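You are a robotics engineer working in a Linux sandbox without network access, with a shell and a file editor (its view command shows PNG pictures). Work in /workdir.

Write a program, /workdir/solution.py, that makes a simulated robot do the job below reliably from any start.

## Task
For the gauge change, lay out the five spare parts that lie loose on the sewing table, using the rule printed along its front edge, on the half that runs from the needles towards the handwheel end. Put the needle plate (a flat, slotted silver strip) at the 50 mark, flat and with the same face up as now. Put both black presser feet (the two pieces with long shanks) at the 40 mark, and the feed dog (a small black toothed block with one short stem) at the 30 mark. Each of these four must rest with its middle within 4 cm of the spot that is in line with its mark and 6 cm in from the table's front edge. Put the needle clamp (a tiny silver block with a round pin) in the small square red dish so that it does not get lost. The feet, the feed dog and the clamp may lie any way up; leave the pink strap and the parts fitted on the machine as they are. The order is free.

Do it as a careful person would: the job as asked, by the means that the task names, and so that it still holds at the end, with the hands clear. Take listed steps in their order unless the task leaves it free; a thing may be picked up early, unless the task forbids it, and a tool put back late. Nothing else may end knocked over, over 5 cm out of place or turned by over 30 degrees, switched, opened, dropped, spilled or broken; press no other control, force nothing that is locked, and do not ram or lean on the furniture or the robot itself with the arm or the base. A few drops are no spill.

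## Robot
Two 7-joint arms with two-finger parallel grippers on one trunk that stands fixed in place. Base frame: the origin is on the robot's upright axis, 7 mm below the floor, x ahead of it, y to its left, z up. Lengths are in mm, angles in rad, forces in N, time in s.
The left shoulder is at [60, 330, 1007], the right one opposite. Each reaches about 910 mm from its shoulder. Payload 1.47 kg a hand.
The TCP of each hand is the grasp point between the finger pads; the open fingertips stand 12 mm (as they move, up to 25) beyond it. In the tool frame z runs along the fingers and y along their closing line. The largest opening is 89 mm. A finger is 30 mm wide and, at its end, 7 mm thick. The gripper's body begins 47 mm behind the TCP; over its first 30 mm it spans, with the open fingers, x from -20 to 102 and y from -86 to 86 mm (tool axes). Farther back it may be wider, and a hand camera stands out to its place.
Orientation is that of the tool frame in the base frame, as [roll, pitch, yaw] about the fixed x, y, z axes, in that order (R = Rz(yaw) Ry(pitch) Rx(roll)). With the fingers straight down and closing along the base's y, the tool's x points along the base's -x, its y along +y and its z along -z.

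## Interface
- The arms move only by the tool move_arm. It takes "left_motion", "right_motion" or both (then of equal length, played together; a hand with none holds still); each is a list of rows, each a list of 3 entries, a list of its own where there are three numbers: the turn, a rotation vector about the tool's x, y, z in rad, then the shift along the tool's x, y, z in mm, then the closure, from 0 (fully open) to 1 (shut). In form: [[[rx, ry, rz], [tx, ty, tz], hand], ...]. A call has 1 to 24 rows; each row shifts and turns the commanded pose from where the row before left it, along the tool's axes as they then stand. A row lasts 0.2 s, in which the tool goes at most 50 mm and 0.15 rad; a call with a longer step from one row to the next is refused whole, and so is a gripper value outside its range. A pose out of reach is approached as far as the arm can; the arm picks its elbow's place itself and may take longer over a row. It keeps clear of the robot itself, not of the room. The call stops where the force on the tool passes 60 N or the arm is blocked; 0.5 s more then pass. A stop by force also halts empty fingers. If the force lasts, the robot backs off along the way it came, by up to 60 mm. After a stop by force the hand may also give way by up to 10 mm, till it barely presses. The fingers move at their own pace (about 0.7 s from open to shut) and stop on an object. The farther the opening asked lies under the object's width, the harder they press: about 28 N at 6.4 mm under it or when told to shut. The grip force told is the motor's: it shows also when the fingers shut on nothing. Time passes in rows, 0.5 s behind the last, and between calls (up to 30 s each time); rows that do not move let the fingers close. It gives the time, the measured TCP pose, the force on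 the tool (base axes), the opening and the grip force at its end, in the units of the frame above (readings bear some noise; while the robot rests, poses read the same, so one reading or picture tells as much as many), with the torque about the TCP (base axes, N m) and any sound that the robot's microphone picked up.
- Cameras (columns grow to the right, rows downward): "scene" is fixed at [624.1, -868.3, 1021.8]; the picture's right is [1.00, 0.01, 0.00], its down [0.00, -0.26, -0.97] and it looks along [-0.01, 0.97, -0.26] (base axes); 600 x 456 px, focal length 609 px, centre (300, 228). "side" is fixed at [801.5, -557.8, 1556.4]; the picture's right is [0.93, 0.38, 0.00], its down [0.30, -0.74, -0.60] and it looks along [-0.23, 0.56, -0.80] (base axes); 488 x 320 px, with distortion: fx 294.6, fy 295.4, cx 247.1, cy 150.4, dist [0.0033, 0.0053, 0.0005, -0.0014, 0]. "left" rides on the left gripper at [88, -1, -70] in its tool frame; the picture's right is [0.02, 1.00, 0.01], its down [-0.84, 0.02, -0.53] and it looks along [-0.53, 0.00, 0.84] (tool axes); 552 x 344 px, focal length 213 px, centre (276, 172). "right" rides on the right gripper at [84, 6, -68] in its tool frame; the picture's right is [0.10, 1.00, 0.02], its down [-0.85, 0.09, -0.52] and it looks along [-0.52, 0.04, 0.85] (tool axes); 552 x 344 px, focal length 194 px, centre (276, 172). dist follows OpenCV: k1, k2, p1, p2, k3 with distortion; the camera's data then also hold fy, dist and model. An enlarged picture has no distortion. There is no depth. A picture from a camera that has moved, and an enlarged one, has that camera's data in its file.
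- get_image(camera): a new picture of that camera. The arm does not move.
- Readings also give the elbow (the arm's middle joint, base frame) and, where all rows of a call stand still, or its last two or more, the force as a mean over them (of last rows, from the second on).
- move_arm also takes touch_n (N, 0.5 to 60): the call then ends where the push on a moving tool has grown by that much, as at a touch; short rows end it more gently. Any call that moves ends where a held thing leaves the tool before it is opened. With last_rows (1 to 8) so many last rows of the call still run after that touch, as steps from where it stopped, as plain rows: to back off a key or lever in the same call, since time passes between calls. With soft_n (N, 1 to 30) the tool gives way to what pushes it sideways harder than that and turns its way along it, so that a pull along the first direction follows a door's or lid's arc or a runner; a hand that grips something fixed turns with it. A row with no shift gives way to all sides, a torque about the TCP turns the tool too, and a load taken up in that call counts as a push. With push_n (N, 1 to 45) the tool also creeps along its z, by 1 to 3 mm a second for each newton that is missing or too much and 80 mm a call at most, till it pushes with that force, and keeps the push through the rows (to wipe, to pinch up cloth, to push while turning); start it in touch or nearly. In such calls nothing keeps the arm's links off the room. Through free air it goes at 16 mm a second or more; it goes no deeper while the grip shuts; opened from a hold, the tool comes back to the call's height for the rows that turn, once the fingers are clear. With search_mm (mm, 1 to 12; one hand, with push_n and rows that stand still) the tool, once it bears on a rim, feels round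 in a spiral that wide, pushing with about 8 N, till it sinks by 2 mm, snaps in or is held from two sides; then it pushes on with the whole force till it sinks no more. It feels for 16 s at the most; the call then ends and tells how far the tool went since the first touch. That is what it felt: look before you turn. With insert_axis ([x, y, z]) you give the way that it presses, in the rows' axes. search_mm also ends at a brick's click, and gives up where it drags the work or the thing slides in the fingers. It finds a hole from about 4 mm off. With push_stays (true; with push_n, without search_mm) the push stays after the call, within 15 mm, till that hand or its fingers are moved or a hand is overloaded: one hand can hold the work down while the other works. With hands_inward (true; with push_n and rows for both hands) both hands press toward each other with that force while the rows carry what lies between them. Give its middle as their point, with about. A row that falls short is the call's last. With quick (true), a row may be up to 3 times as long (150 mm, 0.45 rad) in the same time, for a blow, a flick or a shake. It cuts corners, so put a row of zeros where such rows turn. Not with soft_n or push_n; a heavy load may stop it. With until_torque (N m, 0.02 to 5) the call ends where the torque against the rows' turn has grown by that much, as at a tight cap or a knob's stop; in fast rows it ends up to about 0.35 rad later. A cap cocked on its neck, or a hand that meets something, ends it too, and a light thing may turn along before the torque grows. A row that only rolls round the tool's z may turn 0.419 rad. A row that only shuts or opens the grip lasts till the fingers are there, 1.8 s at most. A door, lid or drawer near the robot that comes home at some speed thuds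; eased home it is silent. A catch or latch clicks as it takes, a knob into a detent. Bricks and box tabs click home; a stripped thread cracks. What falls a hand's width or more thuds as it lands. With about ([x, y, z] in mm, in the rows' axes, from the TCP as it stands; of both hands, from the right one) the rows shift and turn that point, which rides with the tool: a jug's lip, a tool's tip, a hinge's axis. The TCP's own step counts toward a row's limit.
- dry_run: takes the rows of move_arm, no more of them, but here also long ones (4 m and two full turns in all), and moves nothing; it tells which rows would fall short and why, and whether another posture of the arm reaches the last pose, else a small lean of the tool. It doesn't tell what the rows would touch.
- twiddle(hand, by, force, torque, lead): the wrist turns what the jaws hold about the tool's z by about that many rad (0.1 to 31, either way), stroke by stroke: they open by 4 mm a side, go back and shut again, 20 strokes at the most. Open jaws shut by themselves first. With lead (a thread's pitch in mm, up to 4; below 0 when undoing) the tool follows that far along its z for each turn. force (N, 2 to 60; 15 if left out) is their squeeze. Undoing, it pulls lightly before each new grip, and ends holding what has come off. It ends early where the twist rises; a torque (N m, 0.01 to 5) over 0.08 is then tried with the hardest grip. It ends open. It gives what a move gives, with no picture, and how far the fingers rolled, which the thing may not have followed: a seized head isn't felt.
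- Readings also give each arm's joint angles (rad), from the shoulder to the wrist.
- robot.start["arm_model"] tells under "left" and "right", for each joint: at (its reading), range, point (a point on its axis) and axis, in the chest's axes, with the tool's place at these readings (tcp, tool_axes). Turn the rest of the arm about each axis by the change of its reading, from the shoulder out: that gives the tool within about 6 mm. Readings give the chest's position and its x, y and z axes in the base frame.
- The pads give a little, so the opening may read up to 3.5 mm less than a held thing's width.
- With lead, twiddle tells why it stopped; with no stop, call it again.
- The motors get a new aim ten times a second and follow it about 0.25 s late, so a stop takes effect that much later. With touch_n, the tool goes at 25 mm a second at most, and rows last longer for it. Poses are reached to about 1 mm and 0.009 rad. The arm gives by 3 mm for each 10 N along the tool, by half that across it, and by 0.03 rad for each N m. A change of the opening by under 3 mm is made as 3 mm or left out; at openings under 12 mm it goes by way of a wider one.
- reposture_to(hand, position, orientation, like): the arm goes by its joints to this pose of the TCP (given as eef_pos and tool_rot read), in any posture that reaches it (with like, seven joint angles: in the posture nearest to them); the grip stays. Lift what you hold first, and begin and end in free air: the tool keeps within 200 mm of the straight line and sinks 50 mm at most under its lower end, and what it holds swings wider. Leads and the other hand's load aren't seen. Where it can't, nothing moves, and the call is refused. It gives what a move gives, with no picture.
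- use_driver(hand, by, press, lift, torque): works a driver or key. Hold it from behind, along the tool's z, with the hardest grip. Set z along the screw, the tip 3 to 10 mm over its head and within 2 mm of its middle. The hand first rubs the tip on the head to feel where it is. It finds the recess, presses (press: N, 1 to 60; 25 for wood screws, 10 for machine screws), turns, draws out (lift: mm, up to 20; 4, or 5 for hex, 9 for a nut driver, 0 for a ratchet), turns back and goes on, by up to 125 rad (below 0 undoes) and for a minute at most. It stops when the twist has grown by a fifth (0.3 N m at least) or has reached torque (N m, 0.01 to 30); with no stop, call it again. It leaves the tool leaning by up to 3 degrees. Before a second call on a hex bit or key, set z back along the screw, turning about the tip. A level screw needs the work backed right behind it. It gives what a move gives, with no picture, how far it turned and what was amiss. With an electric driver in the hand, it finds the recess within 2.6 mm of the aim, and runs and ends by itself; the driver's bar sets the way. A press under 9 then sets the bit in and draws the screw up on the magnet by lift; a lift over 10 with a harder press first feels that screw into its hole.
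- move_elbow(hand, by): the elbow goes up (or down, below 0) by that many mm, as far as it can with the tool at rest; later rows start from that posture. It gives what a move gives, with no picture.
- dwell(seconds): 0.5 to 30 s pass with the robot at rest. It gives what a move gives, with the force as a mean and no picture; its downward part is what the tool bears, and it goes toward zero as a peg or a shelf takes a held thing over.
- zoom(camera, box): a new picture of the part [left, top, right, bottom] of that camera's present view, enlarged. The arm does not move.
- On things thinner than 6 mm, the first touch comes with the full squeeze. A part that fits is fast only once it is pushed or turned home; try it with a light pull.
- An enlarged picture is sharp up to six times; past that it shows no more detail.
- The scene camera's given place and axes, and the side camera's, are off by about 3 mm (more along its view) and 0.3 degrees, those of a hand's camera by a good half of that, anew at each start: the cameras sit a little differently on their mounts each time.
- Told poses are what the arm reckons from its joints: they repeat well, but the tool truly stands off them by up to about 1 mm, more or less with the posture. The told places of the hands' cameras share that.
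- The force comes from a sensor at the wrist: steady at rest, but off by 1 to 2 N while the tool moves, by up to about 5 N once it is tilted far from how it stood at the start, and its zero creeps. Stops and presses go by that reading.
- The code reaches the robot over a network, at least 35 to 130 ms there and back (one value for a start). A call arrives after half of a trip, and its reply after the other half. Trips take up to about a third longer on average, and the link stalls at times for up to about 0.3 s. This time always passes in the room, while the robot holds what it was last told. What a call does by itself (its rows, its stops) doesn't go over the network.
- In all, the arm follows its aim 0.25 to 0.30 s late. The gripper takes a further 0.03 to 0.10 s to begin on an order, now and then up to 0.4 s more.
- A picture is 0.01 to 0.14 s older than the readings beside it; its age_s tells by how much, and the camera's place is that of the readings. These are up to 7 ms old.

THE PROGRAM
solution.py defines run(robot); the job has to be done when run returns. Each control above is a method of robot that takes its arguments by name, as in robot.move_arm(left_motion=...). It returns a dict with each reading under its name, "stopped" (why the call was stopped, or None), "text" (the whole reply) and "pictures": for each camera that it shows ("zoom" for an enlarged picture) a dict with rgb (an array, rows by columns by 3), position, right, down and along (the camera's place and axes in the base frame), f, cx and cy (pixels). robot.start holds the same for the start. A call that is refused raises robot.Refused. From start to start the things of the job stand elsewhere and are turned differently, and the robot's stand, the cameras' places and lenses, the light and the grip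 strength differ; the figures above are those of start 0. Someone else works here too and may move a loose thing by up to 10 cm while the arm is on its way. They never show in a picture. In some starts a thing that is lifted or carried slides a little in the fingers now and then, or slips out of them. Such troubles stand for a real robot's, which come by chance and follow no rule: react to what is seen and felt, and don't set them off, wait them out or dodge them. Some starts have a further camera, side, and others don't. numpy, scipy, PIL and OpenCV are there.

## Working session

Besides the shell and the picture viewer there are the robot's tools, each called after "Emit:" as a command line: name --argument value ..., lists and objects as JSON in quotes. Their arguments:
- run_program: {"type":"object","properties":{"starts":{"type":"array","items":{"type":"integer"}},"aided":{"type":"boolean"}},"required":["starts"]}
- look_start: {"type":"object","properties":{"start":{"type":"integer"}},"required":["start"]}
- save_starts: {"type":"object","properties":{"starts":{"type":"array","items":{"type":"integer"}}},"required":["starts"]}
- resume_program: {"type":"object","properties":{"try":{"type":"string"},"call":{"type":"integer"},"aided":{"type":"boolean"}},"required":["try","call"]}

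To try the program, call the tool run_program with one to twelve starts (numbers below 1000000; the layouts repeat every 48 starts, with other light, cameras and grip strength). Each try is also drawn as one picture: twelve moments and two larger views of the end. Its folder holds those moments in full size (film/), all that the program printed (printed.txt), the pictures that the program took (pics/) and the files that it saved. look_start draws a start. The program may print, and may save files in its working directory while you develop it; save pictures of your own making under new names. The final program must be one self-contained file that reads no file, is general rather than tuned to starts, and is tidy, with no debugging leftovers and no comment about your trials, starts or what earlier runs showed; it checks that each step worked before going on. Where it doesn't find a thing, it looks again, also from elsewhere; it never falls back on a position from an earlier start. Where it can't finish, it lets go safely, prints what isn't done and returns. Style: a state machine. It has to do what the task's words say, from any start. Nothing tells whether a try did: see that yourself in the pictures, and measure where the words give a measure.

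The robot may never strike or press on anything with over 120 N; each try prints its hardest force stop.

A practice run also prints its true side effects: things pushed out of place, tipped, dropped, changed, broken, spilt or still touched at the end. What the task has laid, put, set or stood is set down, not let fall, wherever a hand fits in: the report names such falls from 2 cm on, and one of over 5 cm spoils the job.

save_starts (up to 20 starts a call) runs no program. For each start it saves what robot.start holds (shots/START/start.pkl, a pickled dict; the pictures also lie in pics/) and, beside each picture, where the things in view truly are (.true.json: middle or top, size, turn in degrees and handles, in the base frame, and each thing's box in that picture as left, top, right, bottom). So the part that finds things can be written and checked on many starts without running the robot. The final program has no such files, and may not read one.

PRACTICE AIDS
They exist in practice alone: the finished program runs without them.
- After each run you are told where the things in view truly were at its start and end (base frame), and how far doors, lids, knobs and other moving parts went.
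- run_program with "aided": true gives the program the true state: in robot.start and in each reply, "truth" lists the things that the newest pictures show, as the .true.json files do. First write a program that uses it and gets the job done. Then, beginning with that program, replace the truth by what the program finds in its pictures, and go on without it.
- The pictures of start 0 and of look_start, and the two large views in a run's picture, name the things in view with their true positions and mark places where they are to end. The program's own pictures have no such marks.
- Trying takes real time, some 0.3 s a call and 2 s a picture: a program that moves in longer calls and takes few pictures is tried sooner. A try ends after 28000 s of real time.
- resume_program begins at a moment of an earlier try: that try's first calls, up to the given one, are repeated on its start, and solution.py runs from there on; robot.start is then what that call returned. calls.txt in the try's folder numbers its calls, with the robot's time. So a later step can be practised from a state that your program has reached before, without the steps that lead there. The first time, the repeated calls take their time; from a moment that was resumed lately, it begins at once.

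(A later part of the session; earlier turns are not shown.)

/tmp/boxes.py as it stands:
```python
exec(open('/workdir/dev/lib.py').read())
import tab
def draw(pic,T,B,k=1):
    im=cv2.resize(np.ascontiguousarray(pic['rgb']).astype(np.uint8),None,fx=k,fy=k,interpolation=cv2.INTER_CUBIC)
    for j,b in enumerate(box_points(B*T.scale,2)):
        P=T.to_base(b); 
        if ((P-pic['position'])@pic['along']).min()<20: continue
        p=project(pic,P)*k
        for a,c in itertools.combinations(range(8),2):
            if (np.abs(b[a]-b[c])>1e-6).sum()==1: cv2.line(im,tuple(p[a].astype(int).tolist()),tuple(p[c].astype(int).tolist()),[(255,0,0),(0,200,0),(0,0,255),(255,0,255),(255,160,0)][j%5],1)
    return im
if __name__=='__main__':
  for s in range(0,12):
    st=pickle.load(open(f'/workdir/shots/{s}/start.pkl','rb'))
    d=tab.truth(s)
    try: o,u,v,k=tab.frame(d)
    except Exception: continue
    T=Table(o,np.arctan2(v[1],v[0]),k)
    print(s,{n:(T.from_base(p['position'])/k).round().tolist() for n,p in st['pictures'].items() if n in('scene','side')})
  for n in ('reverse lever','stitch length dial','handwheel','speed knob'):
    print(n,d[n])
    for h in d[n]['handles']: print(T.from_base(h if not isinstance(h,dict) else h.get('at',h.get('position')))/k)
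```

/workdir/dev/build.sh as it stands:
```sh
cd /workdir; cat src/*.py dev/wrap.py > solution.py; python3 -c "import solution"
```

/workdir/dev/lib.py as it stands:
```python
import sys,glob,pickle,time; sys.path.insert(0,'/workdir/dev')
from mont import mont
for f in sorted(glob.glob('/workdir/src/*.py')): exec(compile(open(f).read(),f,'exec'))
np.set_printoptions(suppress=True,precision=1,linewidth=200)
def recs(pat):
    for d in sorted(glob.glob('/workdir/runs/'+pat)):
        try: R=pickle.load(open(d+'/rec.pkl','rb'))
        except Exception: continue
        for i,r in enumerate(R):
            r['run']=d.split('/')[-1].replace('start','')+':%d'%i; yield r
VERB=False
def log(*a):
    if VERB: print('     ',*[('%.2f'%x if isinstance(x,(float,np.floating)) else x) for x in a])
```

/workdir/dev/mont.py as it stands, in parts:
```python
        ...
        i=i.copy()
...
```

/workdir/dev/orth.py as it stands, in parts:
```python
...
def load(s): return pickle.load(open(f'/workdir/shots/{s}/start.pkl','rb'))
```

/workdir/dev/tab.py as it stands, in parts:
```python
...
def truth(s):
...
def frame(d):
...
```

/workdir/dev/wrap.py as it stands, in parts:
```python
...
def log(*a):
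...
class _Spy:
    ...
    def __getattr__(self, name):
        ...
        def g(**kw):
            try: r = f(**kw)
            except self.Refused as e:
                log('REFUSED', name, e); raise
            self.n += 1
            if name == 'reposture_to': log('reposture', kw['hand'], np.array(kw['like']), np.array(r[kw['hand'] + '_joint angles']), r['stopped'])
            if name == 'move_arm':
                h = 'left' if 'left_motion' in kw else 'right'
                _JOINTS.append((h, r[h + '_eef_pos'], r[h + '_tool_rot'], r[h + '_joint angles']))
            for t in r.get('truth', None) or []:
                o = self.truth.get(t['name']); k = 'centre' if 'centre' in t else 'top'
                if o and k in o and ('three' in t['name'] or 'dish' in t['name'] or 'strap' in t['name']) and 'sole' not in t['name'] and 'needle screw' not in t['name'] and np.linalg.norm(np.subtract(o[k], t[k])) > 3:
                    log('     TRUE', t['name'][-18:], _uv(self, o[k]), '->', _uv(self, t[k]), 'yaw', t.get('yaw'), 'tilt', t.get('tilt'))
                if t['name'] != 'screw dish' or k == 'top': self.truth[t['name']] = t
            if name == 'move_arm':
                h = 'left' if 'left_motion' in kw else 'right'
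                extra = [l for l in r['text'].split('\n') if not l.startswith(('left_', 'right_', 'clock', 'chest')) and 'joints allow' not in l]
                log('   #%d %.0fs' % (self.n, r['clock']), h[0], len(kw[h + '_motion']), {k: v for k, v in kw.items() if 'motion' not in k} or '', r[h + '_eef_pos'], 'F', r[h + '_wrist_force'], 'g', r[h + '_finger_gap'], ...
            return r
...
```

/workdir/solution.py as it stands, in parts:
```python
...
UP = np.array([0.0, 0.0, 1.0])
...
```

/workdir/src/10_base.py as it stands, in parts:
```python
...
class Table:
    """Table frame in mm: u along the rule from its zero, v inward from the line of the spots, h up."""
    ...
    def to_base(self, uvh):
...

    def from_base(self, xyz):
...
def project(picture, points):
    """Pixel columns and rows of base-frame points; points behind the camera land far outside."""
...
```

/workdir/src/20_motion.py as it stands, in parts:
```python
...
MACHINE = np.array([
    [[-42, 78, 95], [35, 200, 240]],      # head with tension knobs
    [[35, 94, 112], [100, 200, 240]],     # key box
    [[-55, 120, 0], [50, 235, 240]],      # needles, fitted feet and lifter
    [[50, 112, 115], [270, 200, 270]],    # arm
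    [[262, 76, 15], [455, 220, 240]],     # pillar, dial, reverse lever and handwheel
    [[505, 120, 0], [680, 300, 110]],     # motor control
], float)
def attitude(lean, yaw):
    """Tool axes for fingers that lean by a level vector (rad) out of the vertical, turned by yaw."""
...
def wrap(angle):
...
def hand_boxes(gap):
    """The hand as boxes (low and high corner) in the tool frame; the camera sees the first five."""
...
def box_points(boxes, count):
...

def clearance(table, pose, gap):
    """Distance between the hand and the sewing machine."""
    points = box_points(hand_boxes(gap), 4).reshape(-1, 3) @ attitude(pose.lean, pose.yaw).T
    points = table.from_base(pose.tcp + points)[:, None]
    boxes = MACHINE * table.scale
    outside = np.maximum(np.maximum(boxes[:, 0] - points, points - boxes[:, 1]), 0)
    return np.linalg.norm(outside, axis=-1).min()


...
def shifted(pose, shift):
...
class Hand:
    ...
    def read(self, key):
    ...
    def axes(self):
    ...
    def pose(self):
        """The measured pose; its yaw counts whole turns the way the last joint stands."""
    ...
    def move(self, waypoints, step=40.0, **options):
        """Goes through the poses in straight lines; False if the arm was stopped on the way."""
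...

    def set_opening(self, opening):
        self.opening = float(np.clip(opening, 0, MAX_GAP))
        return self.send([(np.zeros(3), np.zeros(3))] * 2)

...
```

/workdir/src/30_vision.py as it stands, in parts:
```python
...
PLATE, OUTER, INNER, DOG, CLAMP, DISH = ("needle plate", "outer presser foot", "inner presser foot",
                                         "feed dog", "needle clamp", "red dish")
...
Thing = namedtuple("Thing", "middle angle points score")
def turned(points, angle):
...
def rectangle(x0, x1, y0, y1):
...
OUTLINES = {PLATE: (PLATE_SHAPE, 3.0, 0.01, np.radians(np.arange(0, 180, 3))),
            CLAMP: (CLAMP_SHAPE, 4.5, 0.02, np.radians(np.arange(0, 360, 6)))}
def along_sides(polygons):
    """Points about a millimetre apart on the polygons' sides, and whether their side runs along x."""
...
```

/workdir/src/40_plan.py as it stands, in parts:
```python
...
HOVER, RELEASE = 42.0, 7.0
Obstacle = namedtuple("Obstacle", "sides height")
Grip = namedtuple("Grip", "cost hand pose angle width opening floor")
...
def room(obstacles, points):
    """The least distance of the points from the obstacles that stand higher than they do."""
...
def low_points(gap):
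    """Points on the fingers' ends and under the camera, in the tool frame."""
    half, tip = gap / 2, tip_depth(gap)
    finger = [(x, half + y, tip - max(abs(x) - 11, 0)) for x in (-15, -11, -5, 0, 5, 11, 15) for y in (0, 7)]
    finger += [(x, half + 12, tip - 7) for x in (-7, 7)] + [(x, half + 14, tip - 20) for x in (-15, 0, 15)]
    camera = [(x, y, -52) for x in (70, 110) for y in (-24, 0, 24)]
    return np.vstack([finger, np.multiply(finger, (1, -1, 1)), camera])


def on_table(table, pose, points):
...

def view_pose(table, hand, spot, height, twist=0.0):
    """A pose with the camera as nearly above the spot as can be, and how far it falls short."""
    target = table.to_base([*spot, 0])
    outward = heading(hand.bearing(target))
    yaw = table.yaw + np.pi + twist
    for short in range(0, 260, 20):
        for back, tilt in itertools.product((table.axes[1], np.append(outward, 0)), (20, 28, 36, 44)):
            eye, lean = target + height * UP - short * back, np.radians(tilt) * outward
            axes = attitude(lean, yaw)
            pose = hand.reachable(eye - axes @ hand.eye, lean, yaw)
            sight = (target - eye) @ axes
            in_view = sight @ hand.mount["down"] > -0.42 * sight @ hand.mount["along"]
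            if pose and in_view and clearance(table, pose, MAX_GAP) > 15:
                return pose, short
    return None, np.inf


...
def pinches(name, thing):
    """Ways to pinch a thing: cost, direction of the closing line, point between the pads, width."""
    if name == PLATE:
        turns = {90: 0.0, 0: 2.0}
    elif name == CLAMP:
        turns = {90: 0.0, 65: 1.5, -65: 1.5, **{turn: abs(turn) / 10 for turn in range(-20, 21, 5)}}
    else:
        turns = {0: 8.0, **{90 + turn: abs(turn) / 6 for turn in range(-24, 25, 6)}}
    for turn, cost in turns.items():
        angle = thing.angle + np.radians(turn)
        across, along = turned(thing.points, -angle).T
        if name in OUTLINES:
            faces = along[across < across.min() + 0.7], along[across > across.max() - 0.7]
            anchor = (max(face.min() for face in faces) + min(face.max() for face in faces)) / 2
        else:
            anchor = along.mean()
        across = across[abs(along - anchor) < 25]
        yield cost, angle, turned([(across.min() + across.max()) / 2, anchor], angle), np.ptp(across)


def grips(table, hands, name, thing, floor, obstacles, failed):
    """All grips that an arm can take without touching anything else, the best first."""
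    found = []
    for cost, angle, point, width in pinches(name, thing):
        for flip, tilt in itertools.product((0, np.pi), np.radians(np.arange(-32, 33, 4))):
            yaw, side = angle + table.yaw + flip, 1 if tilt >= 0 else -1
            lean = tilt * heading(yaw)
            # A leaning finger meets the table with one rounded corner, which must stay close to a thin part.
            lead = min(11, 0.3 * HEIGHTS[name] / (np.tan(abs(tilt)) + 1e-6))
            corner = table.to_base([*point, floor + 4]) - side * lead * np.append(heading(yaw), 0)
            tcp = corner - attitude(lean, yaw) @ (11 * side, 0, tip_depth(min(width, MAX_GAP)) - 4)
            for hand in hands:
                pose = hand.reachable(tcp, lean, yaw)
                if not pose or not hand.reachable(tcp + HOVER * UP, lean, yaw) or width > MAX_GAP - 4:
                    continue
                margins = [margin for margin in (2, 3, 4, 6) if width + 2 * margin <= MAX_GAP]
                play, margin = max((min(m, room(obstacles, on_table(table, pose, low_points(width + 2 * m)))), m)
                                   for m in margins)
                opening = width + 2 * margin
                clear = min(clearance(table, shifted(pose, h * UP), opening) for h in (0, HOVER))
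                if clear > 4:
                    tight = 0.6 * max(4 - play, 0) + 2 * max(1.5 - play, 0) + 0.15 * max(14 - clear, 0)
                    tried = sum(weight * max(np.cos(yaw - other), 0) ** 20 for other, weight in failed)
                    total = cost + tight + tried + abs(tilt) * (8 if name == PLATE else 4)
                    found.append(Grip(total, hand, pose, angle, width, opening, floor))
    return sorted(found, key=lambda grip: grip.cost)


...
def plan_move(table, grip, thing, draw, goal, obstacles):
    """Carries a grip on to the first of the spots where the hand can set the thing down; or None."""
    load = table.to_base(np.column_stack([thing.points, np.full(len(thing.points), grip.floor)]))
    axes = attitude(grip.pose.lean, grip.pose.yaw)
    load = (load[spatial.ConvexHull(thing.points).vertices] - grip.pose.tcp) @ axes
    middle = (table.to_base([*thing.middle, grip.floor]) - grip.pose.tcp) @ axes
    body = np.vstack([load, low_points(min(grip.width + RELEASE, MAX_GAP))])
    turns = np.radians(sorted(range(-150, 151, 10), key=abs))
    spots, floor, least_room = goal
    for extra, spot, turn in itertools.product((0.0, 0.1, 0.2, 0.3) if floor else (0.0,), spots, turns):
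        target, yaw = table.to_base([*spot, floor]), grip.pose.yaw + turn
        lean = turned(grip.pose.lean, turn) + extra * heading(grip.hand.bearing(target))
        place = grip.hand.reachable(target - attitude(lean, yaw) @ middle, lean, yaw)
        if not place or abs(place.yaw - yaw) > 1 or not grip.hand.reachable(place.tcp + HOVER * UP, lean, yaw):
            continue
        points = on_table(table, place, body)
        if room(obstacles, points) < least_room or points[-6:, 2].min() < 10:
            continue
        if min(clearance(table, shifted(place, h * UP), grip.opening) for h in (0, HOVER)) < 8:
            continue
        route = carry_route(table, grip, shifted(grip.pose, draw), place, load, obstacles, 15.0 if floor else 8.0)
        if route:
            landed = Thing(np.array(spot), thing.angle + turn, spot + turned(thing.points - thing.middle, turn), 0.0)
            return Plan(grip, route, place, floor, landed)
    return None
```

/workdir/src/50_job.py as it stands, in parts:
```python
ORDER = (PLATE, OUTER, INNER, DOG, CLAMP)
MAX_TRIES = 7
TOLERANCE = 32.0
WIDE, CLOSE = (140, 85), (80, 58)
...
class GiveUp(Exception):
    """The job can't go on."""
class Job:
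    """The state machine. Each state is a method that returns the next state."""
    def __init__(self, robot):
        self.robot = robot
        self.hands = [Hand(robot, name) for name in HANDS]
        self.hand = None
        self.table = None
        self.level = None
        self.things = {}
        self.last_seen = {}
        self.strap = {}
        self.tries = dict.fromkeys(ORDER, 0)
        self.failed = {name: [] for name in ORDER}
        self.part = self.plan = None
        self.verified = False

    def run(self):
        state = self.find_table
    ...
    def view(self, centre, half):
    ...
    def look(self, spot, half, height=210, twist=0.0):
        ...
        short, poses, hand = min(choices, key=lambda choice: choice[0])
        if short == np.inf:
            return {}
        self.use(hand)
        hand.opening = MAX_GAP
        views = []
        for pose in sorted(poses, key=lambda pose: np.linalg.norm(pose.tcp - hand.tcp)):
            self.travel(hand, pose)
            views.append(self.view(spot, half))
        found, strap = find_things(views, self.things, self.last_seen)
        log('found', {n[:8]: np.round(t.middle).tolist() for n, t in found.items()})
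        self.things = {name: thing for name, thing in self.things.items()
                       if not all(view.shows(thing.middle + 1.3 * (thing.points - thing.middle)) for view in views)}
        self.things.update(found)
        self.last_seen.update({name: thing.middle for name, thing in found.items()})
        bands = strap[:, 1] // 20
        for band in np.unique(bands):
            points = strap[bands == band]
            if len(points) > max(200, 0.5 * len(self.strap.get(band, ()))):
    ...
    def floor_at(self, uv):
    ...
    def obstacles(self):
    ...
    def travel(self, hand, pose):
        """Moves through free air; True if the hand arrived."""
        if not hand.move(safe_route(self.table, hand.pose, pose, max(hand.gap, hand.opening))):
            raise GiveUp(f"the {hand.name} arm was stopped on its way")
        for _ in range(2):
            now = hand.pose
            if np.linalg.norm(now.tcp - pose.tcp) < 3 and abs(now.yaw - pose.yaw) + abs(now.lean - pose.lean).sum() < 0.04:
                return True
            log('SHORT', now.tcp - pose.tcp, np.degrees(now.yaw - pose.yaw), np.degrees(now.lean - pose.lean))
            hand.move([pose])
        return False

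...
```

```bash
cd /workdir && cat > /tmp/b2.py <<'E'
__name__='x'
exec(open('/tmp/boxes.py').read())
ims=[]
for s in (0,5,9):
    st=pickle.load(open(f'/workdir/shots/{s}/start.pkl','rb'))
    d=tab.truth(s); o,u,v,k=tab.frame(d); T=Table(o,np.arctan2(v[1],v[0]),k)
    pic=st['pictures']['scene']; im=draw(pic,T,MACHINE,3)
    c=(project(pic,T.to_base(np.array([300,120,100])*k))*3).astype(int)
    im=np.pad(im,((400,400),(400,400),(0,0)))
    ims.append(im[c[1]+400-370:c[1]+400+370,c[0]+400-300:c[0]+400+300])
    if s==0:
      for n in ('reverse lever','stitch length dial','handwheel','speed knob'):
        print(n,d.get(n))
from PIL import Image
Image.fromarray(np.hstack(ims)).save('/tmp/m.png')
E
python3 /tmp/b2.py
```

```text
reverse lever {'name': 'reverse lever', 'centre': [792.0, -244.0, 789.0], 'handles': [[779.0, -223.0, 790.0]], 'moves': 'turns', 'axis': [-0.05, -1.0, 0.0], 'pivot': [837.0, -269.0, 788.0], 'now': -0.0, 'shut_open': [0.0, 24.0], 'box': [275, 214, 291, 243]}
stitch length dial {'name': 'stitch length dial', 'centre': [781.0, -155.0, 772.0], 'handles': [[780.0, -155.0, 773.0]], 'moves': 'turns', 'axis': [-1.0, 0.05, 0.0], 'pivot': [781.0, -155.0, 772.0], 'now': 0.0, 'shut_open': [-192.0, 135.0], 'box': [287, 200, 297, 215]}
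handwheel {'name': 'handwheel', 'centre': [836.0, -289.0, 875.0], 'handles': [[836.0, -292.0, 875.0]], 'moves': 'turns', 'axis': [-0.05, -1.0, 0.0], 'pivot': [836.0, -288.0, 875.0], 'now': 0.0, 'shut_open': [0.0, 360.0], 'box': [280, 228, 326, 261]}
speed knob None
```

View /tmp/m.png

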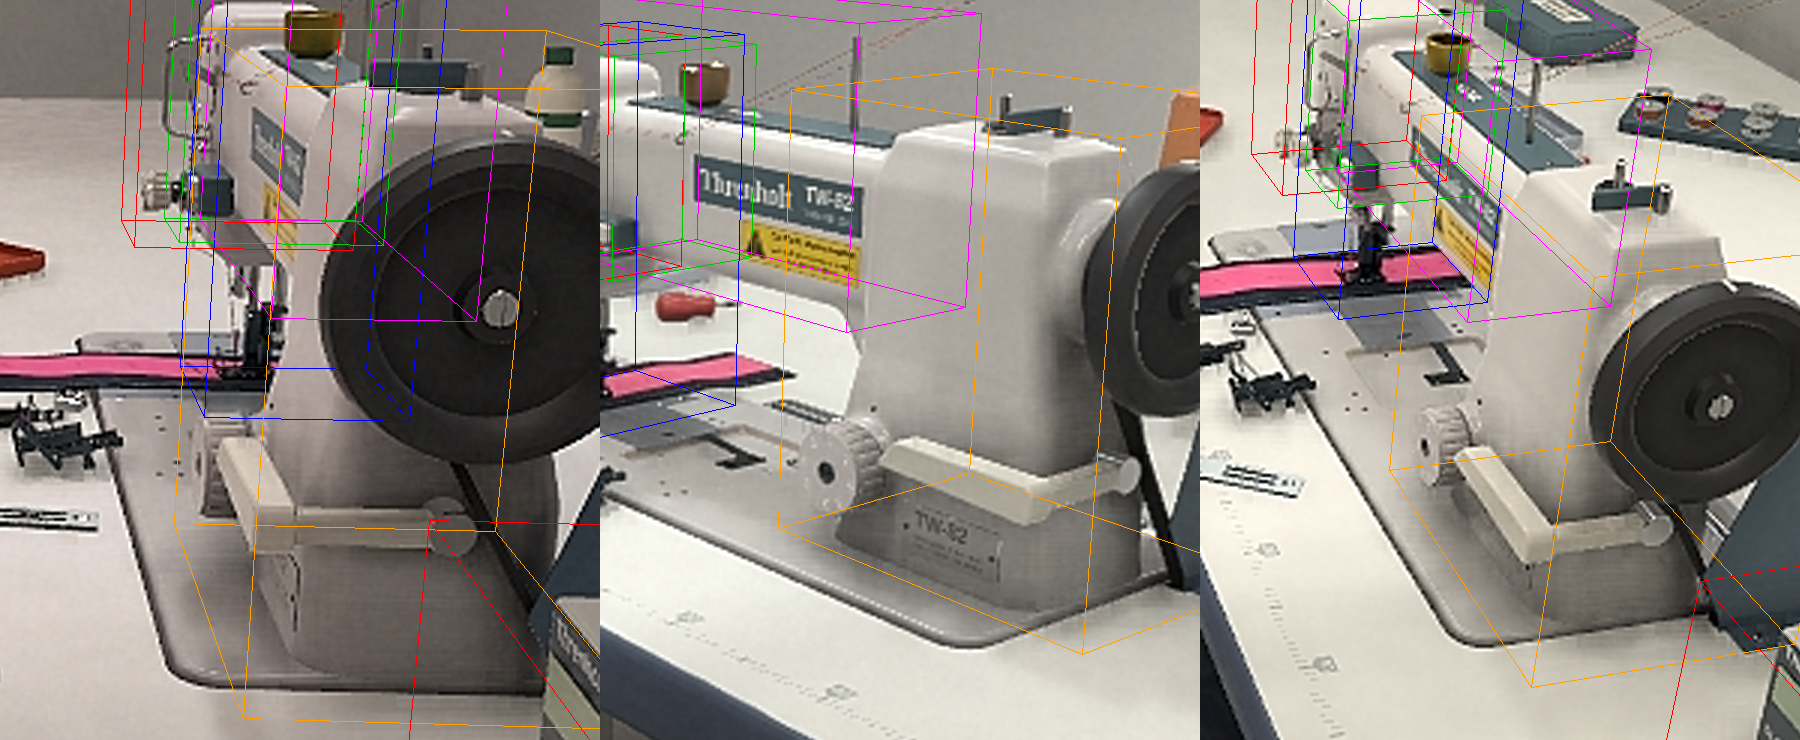

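```bash
cd /workdir && python3 - <<'E'
import re
p='src/20_motion.py'; s=open(p).read()
s=s.replace("""    [[262, 76, 15], [455, 220, 240]],     # pillar, dial, reverse lever and handwheel
""","""    [[262, 100, 0], [405, 205, 240]],     # pillar
    [[268, 77, 26], [318, 105, 76]],      # stitch length dial
    [[318, 80, 55], [420, 160, 82]],      # reverse lever
    [[405, 83, 92], [450, 217, 228]],     # handwheel
    [[405, 120, 0], [440, 217, 92]],      # belt
""")
open(p,'w').write(s)
E
sed -i 's/for s in (0,5,9)/for s in (0,5,8)/; s/np.array(\[300,120,100\])/np.array([400,120,100])/' /tmp/b2.py; python3 /tmp/b2.py >/dev/null
```

```text
(no output)
```

View /tmp/m.png

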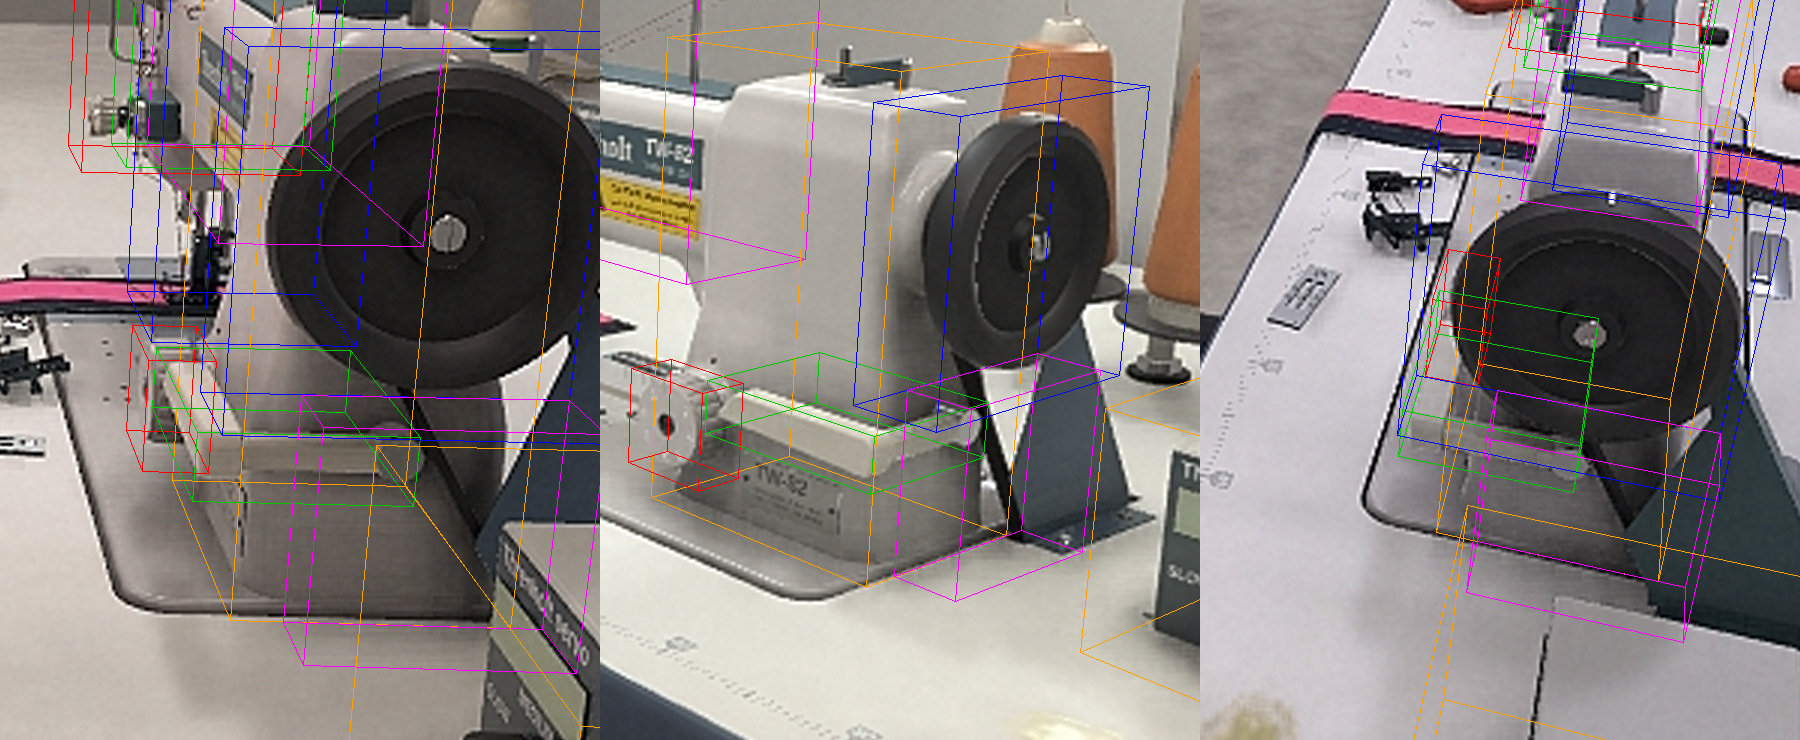

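```bash
cd /workdir && python3 - <<'E'
p='src/20_motion.py'; s=open(p).read()
s=s.replace("""    [[405, 120, 0], [440, 217, 92]],      # belt
""","""    [[405, 120, 0], [460, 260, 92]],      # belt and its guard
""")
s=s.replace('''    points = box_points(hand_boxes(gap), 4).reshape(-1, 3) @ attitude(pose.lean, pose.yaw).T
    points = table.from_base(pose.tcp + points)[:, None]
    boxes = MACHINE * table.scale
    outside = np.maximum(np.maximum(boxes[:, 0] - points, points - boxes[:, 1]), 0)
    return np.linalg.norm(outside, axis=-1).min()
''','''    axes, hand, machine = attitude(pose.lean, pose.yaw), hand_boxes(gap), MACHINE * table.scale
    return min(box_distance(machine, table.from_base(pose.tcp + box_points(hand, 4) @ axes.T)),
               box_distance(hand, (table.to_base(box_points(machine, 2)) - pose.tcp) @ axes))
''')
s=s.replace('''def clearance(table''','''def box_distance(boxes, points):
    points = points.reshape(-1, 1, 3)
    outside = np.maximum(np.maximum(boxes[:, 0] - points, points - boxes[:, 1]), 0)
    return np.sqrt(np.einsum("ijk,ijk->ij", outside, outside).min())


def clearance(table''')
open(p,'w').write(s)
E
cat > dev/t_cover.py <<'E'
exec(open('/workdir/dev/lib.py').read())
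import tab
class Rb: pass
def shape(name,k):
    if name in OUTLINES: return along_sides([p*k for p in OUTLINES[name][0]])[0]
    l,w={OUTER:(72,18),INNER:(38,20),DOG:(45,24)}[name]
    return along_sides([rectangle(-l/2,l/2,-w/2,w/2)*k])[0]
rng=np.random.default_rng(0)
jobs=[]
for s in range(36):
    try: o,u,v,k=tab.frame(tab.truth(s))
    except Exception: continue
    r=Rb(); r.start=pickle.load(open(f'/workdir/shots/{s}/start.pkl','rb')); j=Job(r); j.table=Table(o,np.arctan2(v[1],v[0]),k); jobs.append(j)
name=eval(sys.argv[1]); us=eval(sys.argv[2]); N=int(sys.argv[3])
print(name,'   ',us)
for v in (130,110,90,70,35,0,-35):
    row=[]
    for u in us:
        n=0
        for i in range(N):
            j=jobs[rng.integers(len(jobs))]; k=j.table.scale; a=rng.uniform(0,6.28); m=np.array([u,v])*k
            th=Thing(m,a,m+turned(shape(name,k),a),0); j.part=name; j.things={name:th}
            n+=len(grips(j.table,j.hands,name,th,j.floor_at(m),j.obstacles(),[]))>0
        row.append('%3d'%(100*n/N))
    print('%4d'%v,*row)
E
time python3 dev/t_cover.py PLATE '[100,160,220,280,340,400,460,520]' 10 & python3 dev/t_cover.py CLAMP '[-50,0,44,90,140]' 10; wait
```

```text
needle plate     [100, 160, 220, 280, 340, 400, 460, 520]
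 130   0   0   0   0   0   0   0   0
 110   0   0   0   0   0   0   0   0
  90   0  50   0   0   0   0   0  10
  70  40  50  40   0   0   0  60  90
  35 100 100 100  90  80  60 100 100
   0 100 100 100 100 100 100 100 100
 -35 100 100 100 100 100 100 100 100
needle clamp     [-50, 0, 44, 90, 140]
 130   0   0   0   0   0
 110   0   0   0   0   0
  90   0   0   0   0  50
  70  70  20  30 100 100
  35 100 100 100 100 100
   0 100 100 100 100 100
 -35 100 100 100 100 100
real	0m21.883s
user	0m21.637s
sys	0m0.156s
```

```bash
cd /workdir && python3 - <<'E'
p='src/40_plan.py'; s=open(p).read()
s=s.replace('''        across = across[abs(along - anchor) < 25]
        yield cost, angle, turned([(across.min() + across.max()) / 2, anchor], angle), np.ptp(across)
''','''        for offset in (0, -20, 20) if np.ptp(along) > 40 else (0,):
            held = across[abs(along - anchor - offset) < 25]
            point = turned([(held.min() + held.max()) / 2, anchor + offset], angle)
            yield cost + abs(offset) / 4, angle, point, np.ptp(held)
''')
s=s.replace('''    found = []
    for cost, angle, point, width in pinches(name, thing):
        for flip, tilt in itertools.product((0, np.pi), np.radians(np.arange(-32, 33, 4))):
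''','''    found = []
    # Fingers that lean just slightly act as wedges on the plate's thin edge and ride up on it.
    tilts = np.radians([tilt for tilt in range(-44, 45, 4) if name != PLATE or abs(tilt) != 4])
    for cost, angle, point, width in pinches(name, thing):
        for flip, tilt in itertools.product((0, np.pi), tilts):
''')
s=s.replace('''                if clear > 4:
''','''                if clear > 4 and camera_height(table, pose) > 10:
''')
s=s.replace('''        points = on_table(table, place, body)
        if room(obstacles, points) < least_room or points[-6:, 2].min() < 10:
''','''        if room(obstacles, on_table(table, place, body)) < least_room or camera_height(table, place) < 10:
''')
s=s.replace('''    camera = [(x, y, -52) for x in (70, 110) for y in (-24, 0, 24)]
    return np.vstack([finger, np.multiply(finger, (1, -1, 1)), camera])
''','''    return np.vstack([finger, np.multiply(finger, (1, -1, 1)), CAMERA_POINTS])
''')
s=s.replace('''def view_pose(''','''def camera_height(table, pose):
    return on_table(table, pose, CAMERA_POINTS)[:, 2].min()


def view_pose(''')
s=s.replace('''Obstacle = namedtuple''','''CAMERA_POINTS = np.array([(x, y, -52.0) for x in (70, 110) for y in (-24, 0, 24)])
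Obstacle = namedtuple''')
open(p,'w').write(s)
E
time python3 dev/t_cover.py PLATE '[100,160,220,280,340,400,460,520]' 10 & python3 dev/t_cover.py CLAMP '[-50,0,44,90,140]' 10 > /tmp/c.txt; wait; cat /tmp/c.txt
```

```text
needle plate     [100, 160, 220, 280, 340, 400, 460, 520]
 130   0   0   0   0   0   0   0   0
 110   0   0  10   0   0   0   0   0
  90  40  60  20   0   0   0   0  50
  70  50  80  70   0  10   0  50  90
  35 100 100 100 100  90  90 100 100
   0 100 100 100 100 100 100 100 100
 -35 100 100 100 100 100 100 100 100
needle clamp     [-50, 0, 44, 90, 140]
 130   0   0   0   0   0
 110   0   0   0   0   0
  90   0   0   0   0  50
  70  70  20  30 100 100
  35 100 100 100 100 100
   0 100 100 100 100 100
 -35 100 100 100 100 100
real	0m52.125s
user	0m51.584s
sys	0m0.132s
```

```bash
cd /workdir && python3 - <<'E'
p='src/20_motion.py'; s=open(p).read()
s=s.replace('''    def set_opening(''','''    def raise_elbow(self):
        """The reach is reckoned for a raised elbow; a rolled forearm shows that it has sunk to one side."""
        if abs(self.read("joint angles")[4]) > 0.5:
            with contextlib.suppress(self.robot.Refused):
                self.reply = self.robot.move_elbow(hand=self.name, by=200)

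    def set_opening(''')
open(p,'w').write(s)
p='src/50_job.py'; s=open(p).read()
s=s.replace('''            raise GiveUp(f"the {hand.name} arm was stopped on its way")
''','''            self.stops += 1
            hand.move([shifted(hand.pose, 30 * (UP - self.table.axes[1]))], step=10)
            if self.stops > MAX_STOPS:
                raise GiveUp(f"the {hand.name} arm keeps being stopped on its way")
            return False
''')
s=s.replace("MAX_TRIES = 7\n","MAX_TRIES, MAX_STOPS = 9, 3\n")
s=s.replace("        self.verified = False\n\n    def run","        self.stops = 0\n        self.verified = False\n\n    def run")
s=s.replace('''            views.append(self.view(spot, half))
''','''            views.append(self.view(spot, half))
        hand.raise_elbow()
''')
open(p,'w').write(s)
p='dev/wrap.py'; s=open(p).read()
s=s.replace("""            if name == 'move_arm':
                h = 'left' if 'left_motion' in kw else 'right'
                _JOINTS""","""            if name == 'move_elbow': log('elbow', kw['hand'], np.array(_JOINTS[-1][3]), np.array(r[kw['hand'] + '_joint angles']), r[kw['hand'] + '_elbow'], r['stopped'], r['clock'])
            if name == 'move_arm':
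                h = 'left' if 'left_motion' in kw else 'right'
                _JOINTS""")
open(p,'w').write(s)
E
sh dev/build.sh; python3 -c "import ast;ast.parse(open('solution.py').read())"
```

```text
(no output)
```

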